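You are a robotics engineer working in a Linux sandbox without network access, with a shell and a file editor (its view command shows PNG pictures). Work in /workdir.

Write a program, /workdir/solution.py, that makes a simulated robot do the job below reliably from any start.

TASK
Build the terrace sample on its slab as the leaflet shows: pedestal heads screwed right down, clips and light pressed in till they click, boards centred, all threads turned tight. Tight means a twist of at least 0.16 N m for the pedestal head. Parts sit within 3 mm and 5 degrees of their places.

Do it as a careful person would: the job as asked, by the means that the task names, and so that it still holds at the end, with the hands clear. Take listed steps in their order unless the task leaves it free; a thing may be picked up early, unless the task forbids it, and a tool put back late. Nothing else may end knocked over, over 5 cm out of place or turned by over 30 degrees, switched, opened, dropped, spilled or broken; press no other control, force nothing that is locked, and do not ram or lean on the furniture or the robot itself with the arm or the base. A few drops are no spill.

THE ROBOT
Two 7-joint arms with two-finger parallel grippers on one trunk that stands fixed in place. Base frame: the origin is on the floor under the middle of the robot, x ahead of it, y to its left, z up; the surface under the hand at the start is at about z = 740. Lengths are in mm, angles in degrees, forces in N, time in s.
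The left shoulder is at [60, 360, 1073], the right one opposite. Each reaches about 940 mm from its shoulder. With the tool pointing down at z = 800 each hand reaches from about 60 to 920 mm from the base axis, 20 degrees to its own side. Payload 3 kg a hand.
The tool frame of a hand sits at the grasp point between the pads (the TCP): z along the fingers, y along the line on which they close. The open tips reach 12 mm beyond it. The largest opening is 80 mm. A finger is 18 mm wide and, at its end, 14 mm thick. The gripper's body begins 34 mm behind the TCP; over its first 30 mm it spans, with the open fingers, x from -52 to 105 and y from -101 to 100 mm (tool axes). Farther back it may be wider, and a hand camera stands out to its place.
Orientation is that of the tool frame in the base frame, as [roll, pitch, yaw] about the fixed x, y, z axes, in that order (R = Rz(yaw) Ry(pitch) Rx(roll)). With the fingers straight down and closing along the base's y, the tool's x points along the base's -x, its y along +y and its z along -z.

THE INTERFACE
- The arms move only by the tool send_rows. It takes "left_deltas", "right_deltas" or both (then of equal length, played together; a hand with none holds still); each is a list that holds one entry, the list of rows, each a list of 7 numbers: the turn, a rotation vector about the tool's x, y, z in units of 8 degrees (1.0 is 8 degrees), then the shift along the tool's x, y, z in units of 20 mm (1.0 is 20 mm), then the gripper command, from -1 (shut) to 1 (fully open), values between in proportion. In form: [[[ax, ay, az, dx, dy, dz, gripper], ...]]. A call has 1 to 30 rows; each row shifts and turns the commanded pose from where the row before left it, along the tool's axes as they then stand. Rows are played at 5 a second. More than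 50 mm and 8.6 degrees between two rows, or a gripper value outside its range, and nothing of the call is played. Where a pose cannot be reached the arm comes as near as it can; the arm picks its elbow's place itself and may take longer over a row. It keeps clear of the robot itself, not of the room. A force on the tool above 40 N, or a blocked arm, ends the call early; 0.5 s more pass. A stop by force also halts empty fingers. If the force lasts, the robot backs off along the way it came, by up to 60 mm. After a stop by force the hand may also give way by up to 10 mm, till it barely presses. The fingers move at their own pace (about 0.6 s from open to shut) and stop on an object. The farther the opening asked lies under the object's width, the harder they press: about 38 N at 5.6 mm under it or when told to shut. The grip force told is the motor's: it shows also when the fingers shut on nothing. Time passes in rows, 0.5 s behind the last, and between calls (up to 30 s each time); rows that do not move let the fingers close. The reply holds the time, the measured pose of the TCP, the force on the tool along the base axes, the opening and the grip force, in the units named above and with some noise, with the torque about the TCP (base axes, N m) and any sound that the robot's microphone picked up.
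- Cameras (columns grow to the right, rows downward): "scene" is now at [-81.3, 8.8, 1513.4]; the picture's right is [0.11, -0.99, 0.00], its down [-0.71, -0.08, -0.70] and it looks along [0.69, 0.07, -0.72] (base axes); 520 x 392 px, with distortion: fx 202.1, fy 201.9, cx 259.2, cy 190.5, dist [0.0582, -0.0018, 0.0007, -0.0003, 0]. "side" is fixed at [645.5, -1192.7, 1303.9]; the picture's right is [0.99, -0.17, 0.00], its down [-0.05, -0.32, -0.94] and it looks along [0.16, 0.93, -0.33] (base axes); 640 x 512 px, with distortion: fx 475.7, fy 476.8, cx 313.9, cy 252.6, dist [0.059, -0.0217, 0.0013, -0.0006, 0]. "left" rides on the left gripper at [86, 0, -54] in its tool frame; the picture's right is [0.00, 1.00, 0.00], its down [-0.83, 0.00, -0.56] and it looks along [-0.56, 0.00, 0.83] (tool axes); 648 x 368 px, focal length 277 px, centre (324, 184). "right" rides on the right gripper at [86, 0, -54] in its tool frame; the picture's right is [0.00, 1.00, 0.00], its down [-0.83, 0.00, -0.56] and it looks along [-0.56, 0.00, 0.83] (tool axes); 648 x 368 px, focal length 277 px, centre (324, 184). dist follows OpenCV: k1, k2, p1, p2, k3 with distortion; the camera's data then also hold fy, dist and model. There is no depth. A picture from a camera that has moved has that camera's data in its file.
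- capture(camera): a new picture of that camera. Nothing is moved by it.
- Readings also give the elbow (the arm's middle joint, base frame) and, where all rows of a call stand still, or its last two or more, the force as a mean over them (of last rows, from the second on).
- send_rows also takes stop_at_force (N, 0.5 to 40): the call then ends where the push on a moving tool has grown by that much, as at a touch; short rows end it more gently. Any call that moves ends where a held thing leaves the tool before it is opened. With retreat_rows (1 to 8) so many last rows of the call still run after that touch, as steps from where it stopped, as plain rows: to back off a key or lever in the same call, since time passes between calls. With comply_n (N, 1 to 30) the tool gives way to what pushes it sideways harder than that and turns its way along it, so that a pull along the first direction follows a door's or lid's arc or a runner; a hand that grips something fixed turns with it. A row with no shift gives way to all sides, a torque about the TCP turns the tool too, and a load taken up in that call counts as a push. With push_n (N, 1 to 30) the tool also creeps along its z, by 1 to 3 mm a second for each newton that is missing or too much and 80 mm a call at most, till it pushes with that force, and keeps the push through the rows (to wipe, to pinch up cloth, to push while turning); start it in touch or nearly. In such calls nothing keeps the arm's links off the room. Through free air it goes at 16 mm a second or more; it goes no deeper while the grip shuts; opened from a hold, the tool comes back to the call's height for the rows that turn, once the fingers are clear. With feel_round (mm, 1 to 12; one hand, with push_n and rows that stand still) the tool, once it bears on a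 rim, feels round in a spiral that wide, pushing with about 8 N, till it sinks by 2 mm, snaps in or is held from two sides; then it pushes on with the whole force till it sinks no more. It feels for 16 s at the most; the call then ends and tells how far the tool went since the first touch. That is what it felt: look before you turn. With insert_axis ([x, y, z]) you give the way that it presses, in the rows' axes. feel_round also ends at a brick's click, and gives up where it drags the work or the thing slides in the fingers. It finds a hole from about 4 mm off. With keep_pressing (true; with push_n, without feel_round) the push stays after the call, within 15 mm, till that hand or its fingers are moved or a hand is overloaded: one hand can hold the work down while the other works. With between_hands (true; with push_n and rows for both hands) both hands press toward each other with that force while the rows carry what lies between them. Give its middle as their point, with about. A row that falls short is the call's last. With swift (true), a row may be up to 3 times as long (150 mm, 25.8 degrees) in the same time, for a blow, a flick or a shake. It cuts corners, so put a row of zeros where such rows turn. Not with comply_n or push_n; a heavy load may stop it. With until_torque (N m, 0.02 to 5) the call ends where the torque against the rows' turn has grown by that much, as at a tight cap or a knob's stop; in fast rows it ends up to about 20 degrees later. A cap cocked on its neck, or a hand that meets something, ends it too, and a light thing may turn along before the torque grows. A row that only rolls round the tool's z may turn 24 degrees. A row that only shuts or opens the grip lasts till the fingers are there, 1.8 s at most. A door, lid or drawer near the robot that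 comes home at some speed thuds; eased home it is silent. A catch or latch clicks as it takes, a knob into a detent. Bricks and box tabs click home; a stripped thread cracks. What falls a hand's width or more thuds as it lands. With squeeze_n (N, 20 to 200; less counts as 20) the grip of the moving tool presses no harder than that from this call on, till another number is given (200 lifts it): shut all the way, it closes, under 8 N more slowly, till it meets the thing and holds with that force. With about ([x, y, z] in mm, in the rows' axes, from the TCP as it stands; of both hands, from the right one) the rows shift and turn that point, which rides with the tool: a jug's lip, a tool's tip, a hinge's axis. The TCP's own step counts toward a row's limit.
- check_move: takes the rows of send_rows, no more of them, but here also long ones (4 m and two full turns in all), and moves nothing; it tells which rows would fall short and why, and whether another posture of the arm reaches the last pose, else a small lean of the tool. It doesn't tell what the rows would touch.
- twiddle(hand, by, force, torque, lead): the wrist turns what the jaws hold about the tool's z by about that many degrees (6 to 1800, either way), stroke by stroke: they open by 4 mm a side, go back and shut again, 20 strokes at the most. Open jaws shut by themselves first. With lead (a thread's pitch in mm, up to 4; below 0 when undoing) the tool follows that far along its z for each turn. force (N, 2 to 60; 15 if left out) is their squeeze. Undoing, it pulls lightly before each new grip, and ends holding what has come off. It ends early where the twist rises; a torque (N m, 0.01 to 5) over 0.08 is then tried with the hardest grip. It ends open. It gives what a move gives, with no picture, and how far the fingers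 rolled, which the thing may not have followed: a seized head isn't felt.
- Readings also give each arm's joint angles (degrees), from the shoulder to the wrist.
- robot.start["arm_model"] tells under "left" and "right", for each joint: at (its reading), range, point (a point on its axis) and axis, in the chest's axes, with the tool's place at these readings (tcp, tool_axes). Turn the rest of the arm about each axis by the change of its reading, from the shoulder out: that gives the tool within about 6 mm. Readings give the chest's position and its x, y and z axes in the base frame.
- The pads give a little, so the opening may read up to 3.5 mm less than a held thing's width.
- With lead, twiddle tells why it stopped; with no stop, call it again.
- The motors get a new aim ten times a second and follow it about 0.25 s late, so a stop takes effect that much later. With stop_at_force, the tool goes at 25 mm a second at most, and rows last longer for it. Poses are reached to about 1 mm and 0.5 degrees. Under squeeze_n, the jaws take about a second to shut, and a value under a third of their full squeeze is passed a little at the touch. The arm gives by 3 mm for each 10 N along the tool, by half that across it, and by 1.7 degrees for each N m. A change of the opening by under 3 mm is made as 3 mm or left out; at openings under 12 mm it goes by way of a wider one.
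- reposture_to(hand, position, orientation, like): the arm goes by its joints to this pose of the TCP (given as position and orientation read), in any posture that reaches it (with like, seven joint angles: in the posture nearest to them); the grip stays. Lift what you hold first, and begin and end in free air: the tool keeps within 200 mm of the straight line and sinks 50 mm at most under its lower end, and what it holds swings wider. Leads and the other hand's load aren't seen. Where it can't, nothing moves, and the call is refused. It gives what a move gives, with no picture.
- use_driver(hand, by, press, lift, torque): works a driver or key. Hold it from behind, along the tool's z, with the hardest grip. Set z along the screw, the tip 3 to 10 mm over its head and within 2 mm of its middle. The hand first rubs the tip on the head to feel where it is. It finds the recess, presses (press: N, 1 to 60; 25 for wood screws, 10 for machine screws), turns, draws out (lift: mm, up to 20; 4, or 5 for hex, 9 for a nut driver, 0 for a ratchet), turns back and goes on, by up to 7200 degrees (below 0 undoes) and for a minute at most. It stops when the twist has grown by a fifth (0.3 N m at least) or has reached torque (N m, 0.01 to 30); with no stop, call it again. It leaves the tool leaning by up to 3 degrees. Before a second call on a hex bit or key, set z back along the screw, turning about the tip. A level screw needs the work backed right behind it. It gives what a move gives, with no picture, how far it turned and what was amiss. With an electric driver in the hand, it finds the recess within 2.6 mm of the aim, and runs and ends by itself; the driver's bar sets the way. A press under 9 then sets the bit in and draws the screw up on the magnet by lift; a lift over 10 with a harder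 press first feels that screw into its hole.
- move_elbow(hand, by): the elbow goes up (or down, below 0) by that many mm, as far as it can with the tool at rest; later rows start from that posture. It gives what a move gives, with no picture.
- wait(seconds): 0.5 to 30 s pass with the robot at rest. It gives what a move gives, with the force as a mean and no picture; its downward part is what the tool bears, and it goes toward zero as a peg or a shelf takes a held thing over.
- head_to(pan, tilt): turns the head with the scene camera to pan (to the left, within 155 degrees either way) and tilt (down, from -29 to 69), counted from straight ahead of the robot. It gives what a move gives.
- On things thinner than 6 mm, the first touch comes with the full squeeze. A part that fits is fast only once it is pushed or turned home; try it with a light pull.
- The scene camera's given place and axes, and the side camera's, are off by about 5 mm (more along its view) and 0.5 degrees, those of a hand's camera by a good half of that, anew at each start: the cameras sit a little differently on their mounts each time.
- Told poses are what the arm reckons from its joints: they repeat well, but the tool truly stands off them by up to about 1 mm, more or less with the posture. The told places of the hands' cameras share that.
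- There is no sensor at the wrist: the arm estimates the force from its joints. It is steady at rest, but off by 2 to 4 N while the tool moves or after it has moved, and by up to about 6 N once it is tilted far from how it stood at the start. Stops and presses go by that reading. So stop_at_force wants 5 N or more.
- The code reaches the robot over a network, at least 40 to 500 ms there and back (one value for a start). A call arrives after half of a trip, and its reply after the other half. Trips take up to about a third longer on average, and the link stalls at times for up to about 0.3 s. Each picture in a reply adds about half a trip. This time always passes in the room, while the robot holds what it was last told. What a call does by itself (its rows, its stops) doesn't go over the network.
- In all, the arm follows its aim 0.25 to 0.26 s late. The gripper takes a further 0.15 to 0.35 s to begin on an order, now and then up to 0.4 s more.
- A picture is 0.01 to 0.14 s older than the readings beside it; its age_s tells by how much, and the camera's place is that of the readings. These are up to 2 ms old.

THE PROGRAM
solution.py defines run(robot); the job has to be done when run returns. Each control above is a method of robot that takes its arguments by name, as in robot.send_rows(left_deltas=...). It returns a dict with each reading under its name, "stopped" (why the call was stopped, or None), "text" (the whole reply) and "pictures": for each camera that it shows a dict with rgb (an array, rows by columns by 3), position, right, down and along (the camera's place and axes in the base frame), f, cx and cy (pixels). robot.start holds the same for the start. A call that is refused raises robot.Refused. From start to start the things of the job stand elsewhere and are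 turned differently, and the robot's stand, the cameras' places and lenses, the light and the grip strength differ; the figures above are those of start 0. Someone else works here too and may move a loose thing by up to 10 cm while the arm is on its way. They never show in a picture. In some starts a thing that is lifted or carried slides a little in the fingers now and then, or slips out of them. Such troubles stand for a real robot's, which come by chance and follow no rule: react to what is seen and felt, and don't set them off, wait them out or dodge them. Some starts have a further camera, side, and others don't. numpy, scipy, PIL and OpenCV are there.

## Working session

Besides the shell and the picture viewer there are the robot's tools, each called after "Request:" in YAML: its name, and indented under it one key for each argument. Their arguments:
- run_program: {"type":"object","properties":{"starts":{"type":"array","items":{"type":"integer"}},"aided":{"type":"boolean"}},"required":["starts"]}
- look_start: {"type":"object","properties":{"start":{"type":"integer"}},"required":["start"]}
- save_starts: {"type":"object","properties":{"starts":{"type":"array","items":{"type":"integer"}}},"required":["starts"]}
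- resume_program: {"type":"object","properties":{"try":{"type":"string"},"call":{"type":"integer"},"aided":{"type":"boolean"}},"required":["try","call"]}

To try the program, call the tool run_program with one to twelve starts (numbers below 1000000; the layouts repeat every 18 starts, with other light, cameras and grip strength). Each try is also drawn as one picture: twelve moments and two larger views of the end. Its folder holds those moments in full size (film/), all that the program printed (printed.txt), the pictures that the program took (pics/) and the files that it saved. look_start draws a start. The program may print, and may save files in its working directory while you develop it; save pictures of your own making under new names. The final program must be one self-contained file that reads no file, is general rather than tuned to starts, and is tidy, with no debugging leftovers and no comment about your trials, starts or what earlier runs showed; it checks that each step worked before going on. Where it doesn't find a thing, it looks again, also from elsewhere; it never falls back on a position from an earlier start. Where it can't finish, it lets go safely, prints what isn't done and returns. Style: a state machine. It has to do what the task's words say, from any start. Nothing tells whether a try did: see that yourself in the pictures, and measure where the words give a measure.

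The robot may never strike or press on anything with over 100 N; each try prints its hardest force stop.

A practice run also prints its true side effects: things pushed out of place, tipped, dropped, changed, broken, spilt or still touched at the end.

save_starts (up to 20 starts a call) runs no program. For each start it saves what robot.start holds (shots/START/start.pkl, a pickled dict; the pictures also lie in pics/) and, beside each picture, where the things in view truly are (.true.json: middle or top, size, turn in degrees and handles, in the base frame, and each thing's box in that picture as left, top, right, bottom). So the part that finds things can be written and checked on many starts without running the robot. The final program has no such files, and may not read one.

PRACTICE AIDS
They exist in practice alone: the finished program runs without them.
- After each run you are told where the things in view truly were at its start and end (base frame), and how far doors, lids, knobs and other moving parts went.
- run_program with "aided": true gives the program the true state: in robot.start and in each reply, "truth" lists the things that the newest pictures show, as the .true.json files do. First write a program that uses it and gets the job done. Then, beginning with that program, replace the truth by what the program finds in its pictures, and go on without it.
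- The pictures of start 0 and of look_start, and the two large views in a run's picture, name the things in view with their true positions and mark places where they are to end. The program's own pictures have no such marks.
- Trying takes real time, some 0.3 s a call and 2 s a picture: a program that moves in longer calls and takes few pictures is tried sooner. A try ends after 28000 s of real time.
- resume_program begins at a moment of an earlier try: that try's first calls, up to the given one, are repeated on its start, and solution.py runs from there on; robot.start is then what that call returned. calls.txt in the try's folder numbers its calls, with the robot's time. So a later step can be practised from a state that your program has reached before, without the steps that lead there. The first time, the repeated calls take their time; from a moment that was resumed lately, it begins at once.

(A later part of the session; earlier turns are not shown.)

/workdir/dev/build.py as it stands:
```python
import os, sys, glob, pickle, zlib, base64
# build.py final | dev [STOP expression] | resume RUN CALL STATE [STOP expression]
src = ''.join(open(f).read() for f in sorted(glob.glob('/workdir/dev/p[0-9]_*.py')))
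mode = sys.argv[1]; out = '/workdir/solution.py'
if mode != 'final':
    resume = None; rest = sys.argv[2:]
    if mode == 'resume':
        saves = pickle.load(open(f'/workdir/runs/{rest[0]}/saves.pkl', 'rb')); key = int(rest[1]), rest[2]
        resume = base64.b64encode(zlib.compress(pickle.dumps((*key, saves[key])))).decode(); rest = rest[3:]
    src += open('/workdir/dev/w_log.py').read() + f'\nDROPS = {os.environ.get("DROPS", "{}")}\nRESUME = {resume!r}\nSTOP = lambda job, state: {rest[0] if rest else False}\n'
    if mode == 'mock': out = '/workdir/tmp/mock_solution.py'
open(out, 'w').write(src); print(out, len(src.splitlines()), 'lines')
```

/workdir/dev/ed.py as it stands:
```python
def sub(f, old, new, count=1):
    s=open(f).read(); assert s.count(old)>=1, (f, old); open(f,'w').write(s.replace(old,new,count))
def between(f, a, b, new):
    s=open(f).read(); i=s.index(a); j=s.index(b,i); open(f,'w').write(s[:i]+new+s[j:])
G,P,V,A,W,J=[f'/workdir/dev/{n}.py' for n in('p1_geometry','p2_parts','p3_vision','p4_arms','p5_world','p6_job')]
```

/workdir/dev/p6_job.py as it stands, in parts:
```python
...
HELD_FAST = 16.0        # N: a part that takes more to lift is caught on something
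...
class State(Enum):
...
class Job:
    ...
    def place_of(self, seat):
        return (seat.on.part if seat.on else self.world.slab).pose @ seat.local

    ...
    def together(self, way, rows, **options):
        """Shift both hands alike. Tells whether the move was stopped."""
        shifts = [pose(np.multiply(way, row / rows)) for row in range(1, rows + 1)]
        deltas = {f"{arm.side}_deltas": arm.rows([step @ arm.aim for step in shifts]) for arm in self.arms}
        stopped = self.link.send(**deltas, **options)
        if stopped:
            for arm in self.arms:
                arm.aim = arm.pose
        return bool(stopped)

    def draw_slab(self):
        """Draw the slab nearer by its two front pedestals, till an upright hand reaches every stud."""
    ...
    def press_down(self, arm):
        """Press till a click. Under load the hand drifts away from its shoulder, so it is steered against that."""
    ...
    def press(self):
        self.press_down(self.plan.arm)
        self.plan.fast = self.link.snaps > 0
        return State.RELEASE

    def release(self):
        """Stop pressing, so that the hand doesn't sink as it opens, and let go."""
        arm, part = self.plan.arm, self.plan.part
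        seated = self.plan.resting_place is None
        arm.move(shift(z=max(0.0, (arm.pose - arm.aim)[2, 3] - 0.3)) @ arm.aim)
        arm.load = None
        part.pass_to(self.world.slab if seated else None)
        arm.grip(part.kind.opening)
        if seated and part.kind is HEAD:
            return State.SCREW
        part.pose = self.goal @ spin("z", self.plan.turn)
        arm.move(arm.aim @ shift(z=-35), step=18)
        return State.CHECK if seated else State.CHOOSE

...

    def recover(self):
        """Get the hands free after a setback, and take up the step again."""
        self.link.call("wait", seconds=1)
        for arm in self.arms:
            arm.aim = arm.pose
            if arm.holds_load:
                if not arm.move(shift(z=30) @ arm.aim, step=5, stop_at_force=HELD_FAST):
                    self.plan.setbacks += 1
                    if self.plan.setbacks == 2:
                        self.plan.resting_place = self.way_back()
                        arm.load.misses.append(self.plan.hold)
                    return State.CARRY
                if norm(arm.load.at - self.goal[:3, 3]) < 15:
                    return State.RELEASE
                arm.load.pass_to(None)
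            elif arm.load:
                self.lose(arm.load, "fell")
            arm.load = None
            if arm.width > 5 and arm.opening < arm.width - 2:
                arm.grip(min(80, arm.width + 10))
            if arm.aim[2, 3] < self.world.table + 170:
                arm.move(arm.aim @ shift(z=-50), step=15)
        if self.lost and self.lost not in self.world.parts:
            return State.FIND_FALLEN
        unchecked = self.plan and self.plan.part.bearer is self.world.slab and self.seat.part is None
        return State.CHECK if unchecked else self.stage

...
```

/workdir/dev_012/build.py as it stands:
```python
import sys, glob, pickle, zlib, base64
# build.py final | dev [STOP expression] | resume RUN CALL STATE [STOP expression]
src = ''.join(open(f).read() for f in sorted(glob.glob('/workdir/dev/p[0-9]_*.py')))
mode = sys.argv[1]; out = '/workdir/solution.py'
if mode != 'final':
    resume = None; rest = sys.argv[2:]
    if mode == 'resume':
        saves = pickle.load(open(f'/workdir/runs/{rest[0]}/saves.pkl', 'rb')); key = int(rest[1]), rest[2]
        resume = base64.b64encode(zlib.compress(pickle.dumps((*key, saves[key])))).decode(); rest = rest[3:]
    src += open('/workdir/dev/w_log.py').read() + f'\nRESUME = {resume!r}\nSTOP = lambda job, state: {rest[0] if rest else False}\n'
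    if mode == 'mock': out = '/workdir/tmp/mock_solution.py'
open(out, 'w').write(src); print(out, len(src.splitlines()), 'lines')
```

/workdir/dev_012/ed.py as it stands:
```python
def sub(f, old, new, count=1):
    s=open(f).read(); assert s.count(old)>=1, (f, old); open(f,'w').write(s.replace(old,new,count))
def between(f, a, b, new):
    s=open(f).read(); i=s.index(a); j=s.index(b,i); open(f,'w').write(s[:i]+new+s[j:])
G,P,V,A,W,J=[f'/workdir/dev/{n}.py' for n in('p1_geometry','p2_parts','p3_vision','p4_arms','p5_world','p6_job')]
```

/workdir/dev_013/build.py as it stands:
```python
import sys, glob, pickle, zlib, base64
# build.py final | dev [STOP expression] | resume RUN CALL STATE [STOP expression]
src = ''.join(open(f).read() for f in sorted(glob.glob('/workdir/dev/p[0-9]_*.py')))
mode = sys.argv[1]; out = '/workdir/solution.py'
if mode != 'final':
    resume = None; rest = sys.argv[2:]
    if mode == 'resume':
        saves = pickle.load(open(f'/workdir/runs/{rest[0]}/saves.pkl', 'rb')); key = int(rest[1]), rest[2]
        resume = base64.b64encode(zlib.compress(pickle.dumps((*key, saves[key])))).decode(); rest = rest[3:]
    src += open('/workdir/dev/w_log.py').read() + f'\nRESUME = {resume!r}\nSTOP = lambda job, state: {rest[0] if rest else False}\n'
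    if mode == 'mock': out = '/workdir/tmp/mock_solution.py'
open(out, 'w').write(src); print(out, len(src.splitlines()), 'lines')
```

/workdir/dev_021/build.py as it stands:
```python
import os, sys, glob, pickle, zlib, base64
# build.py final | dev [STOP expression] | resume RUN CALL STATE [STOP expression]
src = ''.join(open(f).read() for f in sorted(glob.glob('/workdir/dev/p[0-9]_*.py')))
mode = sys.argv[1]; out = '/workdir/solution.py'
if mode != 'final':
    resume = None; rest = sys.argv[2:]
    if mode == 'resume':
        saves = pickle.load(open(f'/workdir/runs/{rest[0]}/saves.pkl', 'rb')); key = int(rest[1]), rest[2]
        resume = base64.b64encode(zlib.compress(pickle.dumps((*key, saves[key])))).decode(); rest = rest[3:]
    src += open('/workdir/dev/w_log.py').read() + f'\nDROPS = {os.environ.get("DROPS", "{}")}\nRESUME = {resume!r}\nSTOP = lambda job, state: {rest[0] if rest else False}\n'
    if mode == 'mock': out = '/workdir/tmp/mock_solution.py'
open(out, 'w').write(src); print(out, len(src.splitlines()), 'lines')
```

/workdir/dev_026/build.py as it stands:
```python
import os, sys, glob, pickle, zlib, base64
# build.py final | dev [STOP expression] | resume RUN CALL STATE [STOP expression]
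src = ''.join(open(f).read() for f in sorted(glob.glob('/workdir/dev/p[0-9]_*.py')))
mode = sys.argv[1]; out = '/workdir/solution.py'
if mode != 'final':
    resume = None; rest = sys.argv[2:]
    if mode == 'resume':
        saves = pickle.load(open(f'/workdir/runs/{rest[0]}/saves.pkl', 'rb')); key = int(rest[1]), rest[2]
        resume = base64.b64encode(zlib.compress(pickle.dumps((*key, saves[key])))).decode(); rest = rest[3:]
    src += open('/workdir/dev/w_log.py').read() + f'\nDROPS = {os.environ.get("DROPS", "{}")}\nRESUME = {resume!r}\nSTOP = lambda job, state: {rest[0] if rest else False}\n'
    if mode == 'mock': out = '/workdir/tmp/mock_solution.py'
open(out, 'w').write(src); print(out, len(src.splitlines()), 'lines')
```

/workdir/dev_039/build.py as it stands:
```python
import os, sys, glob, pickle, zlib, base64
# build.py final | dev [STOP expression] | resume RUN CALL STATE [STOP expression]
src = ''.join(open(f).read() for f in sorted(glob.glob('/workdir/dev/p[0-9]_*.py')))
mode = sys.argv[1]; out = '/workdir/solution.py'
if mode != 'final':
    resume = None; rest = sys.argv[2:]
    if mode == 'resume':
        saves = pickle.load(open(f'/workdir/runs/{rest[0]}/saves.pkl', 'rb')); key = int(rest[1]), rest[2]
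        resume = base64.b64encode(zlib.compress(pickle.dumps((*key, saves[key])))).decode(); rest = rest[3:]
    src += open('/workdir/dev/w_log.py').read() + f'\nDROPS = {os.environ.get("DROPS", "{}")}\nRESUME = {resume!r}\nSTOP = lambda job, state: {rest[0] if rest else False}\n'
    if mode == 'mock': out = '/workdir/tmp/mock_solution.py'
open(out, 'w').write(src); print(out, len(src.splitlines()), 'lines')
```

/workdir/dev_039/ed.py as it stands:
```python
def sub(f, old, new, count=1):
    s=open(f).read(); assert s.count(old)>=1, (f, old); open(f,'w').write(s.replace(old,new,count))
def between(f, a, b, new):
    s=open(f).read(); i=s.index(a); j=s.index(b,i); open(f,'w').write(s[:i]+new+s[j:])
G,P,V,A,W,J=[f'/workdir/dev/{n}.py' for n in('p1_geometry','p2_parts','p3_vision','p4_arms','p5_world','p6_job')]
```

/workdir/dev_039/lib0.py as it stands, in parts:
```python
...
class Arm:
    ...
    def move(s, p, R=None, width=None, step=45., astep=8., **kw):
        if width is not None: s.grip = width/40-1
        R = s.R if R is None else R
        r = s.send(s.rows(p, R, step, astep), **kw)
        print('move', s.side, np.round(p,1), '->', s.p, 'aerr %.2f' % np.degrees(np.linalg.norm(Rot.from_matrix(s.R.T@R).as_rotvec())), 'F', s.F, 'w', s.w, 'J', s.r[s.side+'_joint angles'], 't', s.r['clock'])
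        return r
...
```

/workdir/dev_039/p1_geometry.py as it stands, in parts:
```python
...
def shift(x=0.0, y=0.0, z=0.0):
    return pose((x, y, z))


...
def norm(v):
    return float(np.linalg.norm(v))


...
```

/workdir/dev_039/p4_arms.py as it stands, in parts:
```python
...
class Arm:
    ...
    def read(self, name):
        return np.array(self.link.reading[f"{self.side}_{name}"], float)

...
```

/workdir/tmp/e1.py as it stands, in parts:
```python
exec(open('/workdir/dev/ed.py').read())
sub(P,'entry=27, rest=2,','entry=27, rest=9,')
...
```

```bash
cd /workdir && cat > tmp/e.py <<'E'
exec(open('/workdir/dev/ed.py').read())
sub(J,'''        self.press_down(self.plan.arm)
        self.plan.fast = self.link.snaps > 0
        return State.RELEASE
''','''        self.press_down(self.plan.arm)
        return State.RELEASE
''')
sub(J,'''        """Stop pressing, so that the hand doesn't sink as it opens, and let go."""''','''        """Ease the hand up a little, so that the fingertips don't scrape as they open, and let go."""''')
sub(J,'''        arm.move(shift(z=max(0.0, (arm.pose - arm.aim)[2, 3] - 0.3)) @ arm.aim)
        arm.load = None
''','''        self.plan.fast = part.kind.clicks and self.link.snaps > 0
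        arm.move(shift(z=max(0.0, (arm.pose - arm.aim)[2, 3]) + 0.8) @ arm.aim)
        arm.load = None
''')
sub(J,'''    def recover(self):
''','''    def may_have_clicked(self, part):
        """Whether a held part is so far in its hole that it could lift what it sits in."""
        off = part.at - self.place_of(self.seat)[:3, 3]
        return part.kind.clicks and norm(off) < 15 and (self.link.snaps > 0 or off[2] < part.kind.rest + 2)

    def recover(self):
''')
sub(J,'''            if arm.holds_load:
                if not arm.move(shift(z=30) @ arm.aim, step=5, stop_at_force=HELD_FAST):
''','''            if arm.holds_load:
                if self.may_have_clicked(arm.load):
                    return State.RELEASE
                if not arm.move(shift(z=30) @ arm.aim, step=5, stop_at_force=HELD_FAST):
''')
sub(J,'''            arm.aim = arm.pose
            if arm.holds_load and not arm.move(shift(z=30) @ arm.aim, step=5, stop_at_force=HELD_FAST):
''','''            arm.aim = arm.pose
            free = arm.holds_load and not self.may_have_clicked(arm.load)
            if free and not arm.move(shift(z=30) @ arm.aim, step=5, stop_at_force=HELD_FAST):
''')
E
python3 tmp/e.py && cat dev/p5_world.py
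```

```text
# ---------------------------------------------------------------- what is where

class World:
    """The slab, the parts seen so far and the room between them."""

    def __init__(self):
        self.slab = self.slab_home = None
        self.parts = []
        self.table = TABLE_Z

    def loose(self, *kinds):
        return [part for part in self.parts if part.kind in kinds and part.bearer is None]

    @property
    def mounted(self):
        return [part for part in self.parts if part.bearer is self.slab]

    def obstacles(self, *but):
        """Points on all things that are not in a hand."""
        return np.vstack([np.zeros((0, 3))] + [part.skin for part in self.parts
                                               if part not in but and not isinstance(part.bearer, Arm)])

    def room(self, tool, opening, obstacles):
        """The least distance between the gripper and anything that it could meet on its way down to that pose."""
        boxes = gripper_boxes(opening)
        lowest = lowest_point(tool, opening)
        if lowest < self.table + 0.9 or self.meets_leaflet(tool, boxes):
            return -math.inf
        near = obstacles[(obstacles[:, 2] > lowest - 0.9) & (np.hypot(*(obstacles - tool[:3, 3])[:, :2].T) < 170)]
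        points = apply(inverse(tool), near)[:, None]
        outside = np.maximum(boxes[..., 0] - points, points - boxes[..., 1])
        return float((np.linalg.norm(np.maximum(outside, 0), axis=2) + np.minimum(outside.max(2), 0)).min(initial=100))

    def meets_leaflet(self, tool, boxes):
        """Whether the gripper is in the space of the leaflet, which leans back behind the place where the slab stood."""
        if self.slab_home is None:
            return False
        corners = apply(tool, [corner for box in boxes[-5:] for corner in itertools.product(*box)])
        x, y, z = (corners - self.slab_home[:3, 3]).T
        return bool(((x > 165 + 0.58 * z) & (abs(y) < 225)).any())

    def ceiling(self, start, goal):
        """The height of the tallest thing that a hand passes between two points."""
        points, way = self.obstacles(), (goal - start)[:2]
        along = np.clip((points - start)[:, :2] @ way / max(way @ way, 1e-6), 0, 1)
        near = np.linalg.norm((points - start)[:, :2] - along[:, None] * way, axis=1) < 140
        return points[near, 2].max(initial=self.table + HEAD.size[2])

    def track(self, shot):
        """Bring the slab's pose up to date from a picture, without the boards, which slide. Tells if it was seen."""
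        riders = [part for part in self.mounted if part.kind not in (*BOARDS, LIGHT)]
        self.slab.pose = shift(z=self.table - self.slab.at[2]) @ self.slab.pose
        result = fit([shot], self.slab, self.parts, (4, 4, 0.6, 0, 0, 1.2), 8, riders)
        if not result.good:
            for place in spot(shot, SLAB, self.table)[:2]:
                before, self.slab.pose = self.slab.pose, place
                result = fit([shot], self.slab, self.parts, (6, 6, 0.6, 0, 0, 2), 10, riders)
                self.slab.pose = before
                if result.good and result.count > 60:
                    break
            else:
                return False
        self.slab.pose = result.pose
        return True

    def refit(self, shot, part, reach=8):
        """Fit a part that lies flat. A joist's holes repeat, so it is tried at several places along its length."""
        slack = (5, 5, 0.2, 0, 0, 2.5 if part.kind.period else 0)
        tries = [Part(part.kind, part.pose @ shift(x)) for x in ((0, -7, 7, -14, 14) if part.kind is JOIST else (0,))]
        others = [other for other in self.parts if other is not part]
        return max((fit([shot], trial, others, slack, reach) for trial in tries), key=lambda result: result.score)

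    def refine(self, shot, part):
        """Take up the play that a mounted joist or board has on its guides."""
        if part.kind.period:
            riders = [other for other in self.mounted if other.kind.clicks and part.kind in (JOIST, DRILLED)
                      and abs(other.at[2] - part.at[2] - part.kind.size[2]) < 3 and part.covers(other.at)]
            result = fit([shot], part, self.parts, (0.7 if part.kind is JOIST else 2, 0.7, 0, 0, 0, 0.4), 5, riders)
            if result.good:
                change = result.pose @ inverse(part.pose)
                for member in (part, *riders):
                    member.pose = change @ member.pose

    def find_over(self, shot, part, place):
        """Fit a part at its place, or else as far over it as it may have come to rest."""
        others = [other for other in self.parts if other is not part]
        slack = (5 if part.kind in BOARDS else 2, 2, 0.4, 0, 0, 1.5 if part.kind.period else 0)
        results = []
        for rise in np.arange(0, part.kind.entry + 1, 3):
            results.append(fit([shot], Part(part.kind, shift(z=rise) @ place), others, slack, 10))
            if results[-1].good and norm(misplacement(part.kind, shift(z=rise) @ place, results[-1].pose)) < 2.2:
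                return results[-1]
        return max(results, key=lambda result: result.score)

    def fit_in_hand(self, shot, part):
        """Where a held part is: as it was grasped, unless the picture shows that it has slid or rolled in the fingers."""
        others = [other for other in self.parts if other is not part]
        rolls, slack = [0], (0.7, 0.4, 1.2, 0.3, 0.5, 0)
        if part.kind is JOIST:
            roll = rotation_vector((part.local @ pose(axes=DOWN))[:3, :3])[0]
            rolls, slack = [0, 0.4 * roll, 0.8 * roll], (1.5, 1.5, 2, 5, 2, 0.7)
        elif part.kind.period:
            slack = (0.5, 0.5, 1.5, 1, 2, 0.5)
        best = None
        for slide in (0, 3, 6, 9, 12):
            for roll in rolls:
                place = shift(z=-slide) @ part.pose @ shift(z=17) @ spin("x", roll) @ shift(z=-17)
                result = fit([shot], Part(part.kind, place), others, slack, 14)
                if best is None or result.share > best.share + 0.03:
                    best = result
            if best.share > 0.8:
                break
        return best.pose if best.share > 0.45 else part.pose

    def review(self, shot, parts):
        """Bring loose parts up to date from a picture, and forget those that should show in it but don't."""
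        for part in (part for part in parts if not part.fallen):
            result = self.refit(shot, part)
            if result.good:
                part.pose = result.pose
            elif result.expected >= 20 and result.share < 0.35:
                self.parts.remove(part)

    def board_kind(self, shot, board):
        return DRILLED if fit([shot], Part(BORE, board.pose), [], (2, 2, 0, 0, 0, 0), 3).share > 0.6 else BOARD

    def runs_through(self, shot, board):
        """Whether a picture from too close to show a board's ends has wood all along the board's middle line."""
        line = [[(x, 0, BOARD.size[2]) for x in range(-110, 111, 2) if abs(x) > 12]]
        where = np.float32(shot.pixels(apply(inverse(shot.camera) @ board.pose, line)))
        return (1 - cv2.remap(shot.mask("wood"), where, None, cv2.INTER_NEAREST, borderValue=1)).sum() <= 5

    def settle(self, shot, kind, place):
        """Where a thing spotted on the table truly is, if the line of sight meets the slab or the holder first."""
        top = place[:3, 3] + UP * max(solid.top for solid in kind.solids if solid.mark)
        ray = shot.camera[:3, 3] - top
        for base in self.loose(SLAB, HOLDER):
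            raised = place[:3, 3] + ray / ray[2] * (SLAB_TOP if base.kind is SLAB else HOLDER_TOP)
            if base.covers(raised):
                return pose(raised, place[:3, :3])
        return place

    def scan(self, shot, *kinds):
        """Add the upright parts of these kinds that a picture shows."""
        for kind in dict.fromkeys(BOARD if kind is DRILLED else kind for kind in kinds):
            trials = [Part(kind, self.settle(shot, kind, place)) for place in spot(shot, kind, self.table)]
            results = [self.refit(shot, trial, 10 if kind is BOARD else 7) for trial in trials]
            for result in sorted((result for result in results if result.convincing), key=lambda result: -result.score):
                part, points = Part(kind, result.pose), self.obstacles()
                taken = part.covers(points[points[:, 2] > part.at[2] + 3], -3).any()
                if not taken and not (kind.clicks and part.at[2] < self.table + 5):
                    part.kind = self.board_kind(shot, part) if kind is BOARD else kind
                    self.parts.append(part)

    def guesses(self, shots, part, reach):
        """How a part that isn't among the known ones may lie, near where it is thought to be."""
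        if len(shots) < 2:
            return []
        maps = [evidence(shot, part.kind.colour, self.parts, self.table) for shot in shots]
        places = guess_poses(shots, maps, part.kind, np.append(part.middle[:2], self.table), reach)
        return [Part(part.kind, place) for place in places]

    def stray(self, shots, part):
        """The pose of such a part from close pictures, or None if it isn't there."""
        kind = part.kind
        slack = (4, 4, 4, 8, 8, 3 if kind.period else 0)
        guesses = self.guesses(shots, part, 70)[:20 if kind.period else 60]
        results = [fit(shots, guess, self.parts, slack, 7) for guess in guesses]
        results = [result for result in results if Part(kind, result.pose).skin[:, 2].min() > self.table - 4]
        if not results:
            return None
        place = max(results, key=Fit.support).pose
        shifts = (0, -7, 7, -14, 14, -22, 22) if kind.period else (0,)
        result = max((fit(shots, Part(kind, place @ shift(x)), self.parts, slack, 7) for x in shifts), key=Fit.support)
        if not result.convincing:
            return None
        x, _, z, at = result.pose[:3].T
        if tilt(result.pose) < 10:
            level = fit(shots, Part(kind, flat(*at, heading(x))), self.parts, (*slack[:3], 0, 0, slack[5]), 7)
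            if level.score > result.score - 0.15:
                return level.pose
        return result.pose if kind.period else pose(at, turn("z", heading(z)) @ turn("y", tilt(result.pose)))


def slid_toward(kind, place, actual):
    """A board's place, slid along its clips toward where the board is: that much is set right later by a push."""
    return place @ shift(np.clip((inverse(place) @ actual)[0, 3], -45, 45)) if kind in BOARDS else place


def misplacement(kind, place, actual):
    """How far a part is off its place, in that place's axes."""
    return (inverse(slid_toward(kind, place, actual)) @ actual)[:3, 3]


def lowest_point(tool, opening, boxes=slice(None)):
    return float(((gripper_boxes(opening)[boxes] * tool[2, :3, None]).min(2).sum(1)).min() + tool[2, 3])


@dataclass
class Plan:
    """Who takes which part how, and where it goes: to its seat, or to a resting place on the way."""
    cost: float
    arm: Arm
    part: Part
    hold: Hold
    turn: float
    resting_place: np.ndarray = None
    setbacks: int = 0       # how often it went wrong with the part in the hand
    fast: bool = False      # the part was felt to get tight or heard to click

    @property
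    def tool(self):
        return self.part.pose @ spin("z", self.turn) @ self.hold.tool(self.part.kind.opening)

    def room(self, world, aside=0.0):
        return world.room(self.tool @ shift(y=aside), self.part.kind.opening, world.obstacles(self.part))

    def centred_tool(self, world):
        """The tool's pose for the grasp, shifted so that a finger in a narrow gap has like room on both sides."""
        spare = (self.part.kind.opening - self.part.kind.width) / 2
        aside = max((0, 0.8, -0.8, 1.6, -1.6), key=lambda aside: min(self.room(world, aside), spare - abs(aside)))
        return self.tool @ shift(y=aside)


def best_turn(world, arm, kind, place, tool_on_part, obstacles, placing=False, leeway=0.0):
    """Of the turns that leave a part at that place as it is, the one that suits the hand: (cost, turn, rise).

    The rise is how far over its place the part has to be let go, as the fingers can't follow it down.
    """
    options = [(math.inf, 0.0, 0.0)]
    under = -lowest_point(tool_on_part, kind.opening, FINGER_BOXES)
    rises = {0, kind.drop, (under + 1.2) * (under > 0.5)} if placing else {0}
    floor = apply(place, kind.skin)[:, 2].min() + 0.7 - leeway / 2 if tilt(place) > 2.5 else -math.inf
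    for angle in kind.turns:
        for rise in rises:
            tool = shift(z=rise) @ place @ spin("z", angle) @ tool_on_part
            if tilt(tool) < 180 - STEEPEST - leeway or lowest_point(tool, kind.opening, FINGER_BOXES) < floor:
                continue
            spare, swing = arm.spare_reach(tool), arm.swing(tool)
            if spare < -leeway or abs(swing) > WRIST_SWING - 12 + leeway:
                continue
            room = world.room(tool, kind.opening, obstacles)
            if room > -1 - leeway / 2:
                cost = 3 * max(0, 8 - room) + 0.5 * max(0, 15 - spare) + 0.04 * abs(swing - 25 * arm.sign) + rise
                options.append((cost, angle, rise))
    return min(options)


def best_plan(world, arms, parts, goal):
    """The cheapest way to bring one of the parts to the goal with one hand, or None."""
    plans = []
    for part in parts:
        kind, obstacles = part.kind, world.obstacles(part)
        for arm in arms:
            for hold in sorted([*kind.holds, *kind.spare_holds * part.fallen], key=lambda hold: hold.cost):
                if plans and hold.cost > min(plan.cost for plan in plans):
                    break
                tool = hold.tool(kind.opening)
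                taking, angle, _ = best_turn(world, arm, kind, part.pose, tool, obstacles)
                if taking < math.inf:
                    placing = best_turn(world, arm, kind, goal, tool, obstacles, placing=True)[0]
                    penalty = 15 * (len(part.misses) + part.misses.count(hold))
                    if placing < math.inf:
                        plans.append(Plan(hold.cost + taking + placing + penalty, arm, part, hold, angle))
    return min(plans, key=lambda plan: plan.cost, default=None)
```

```bash
cd /workdir && python3 dev/build.py dev && python3 -c "import ast;ast.parse(open('solution.py').read())"
```

```text
/workdir/solution.py 1978 lines
```

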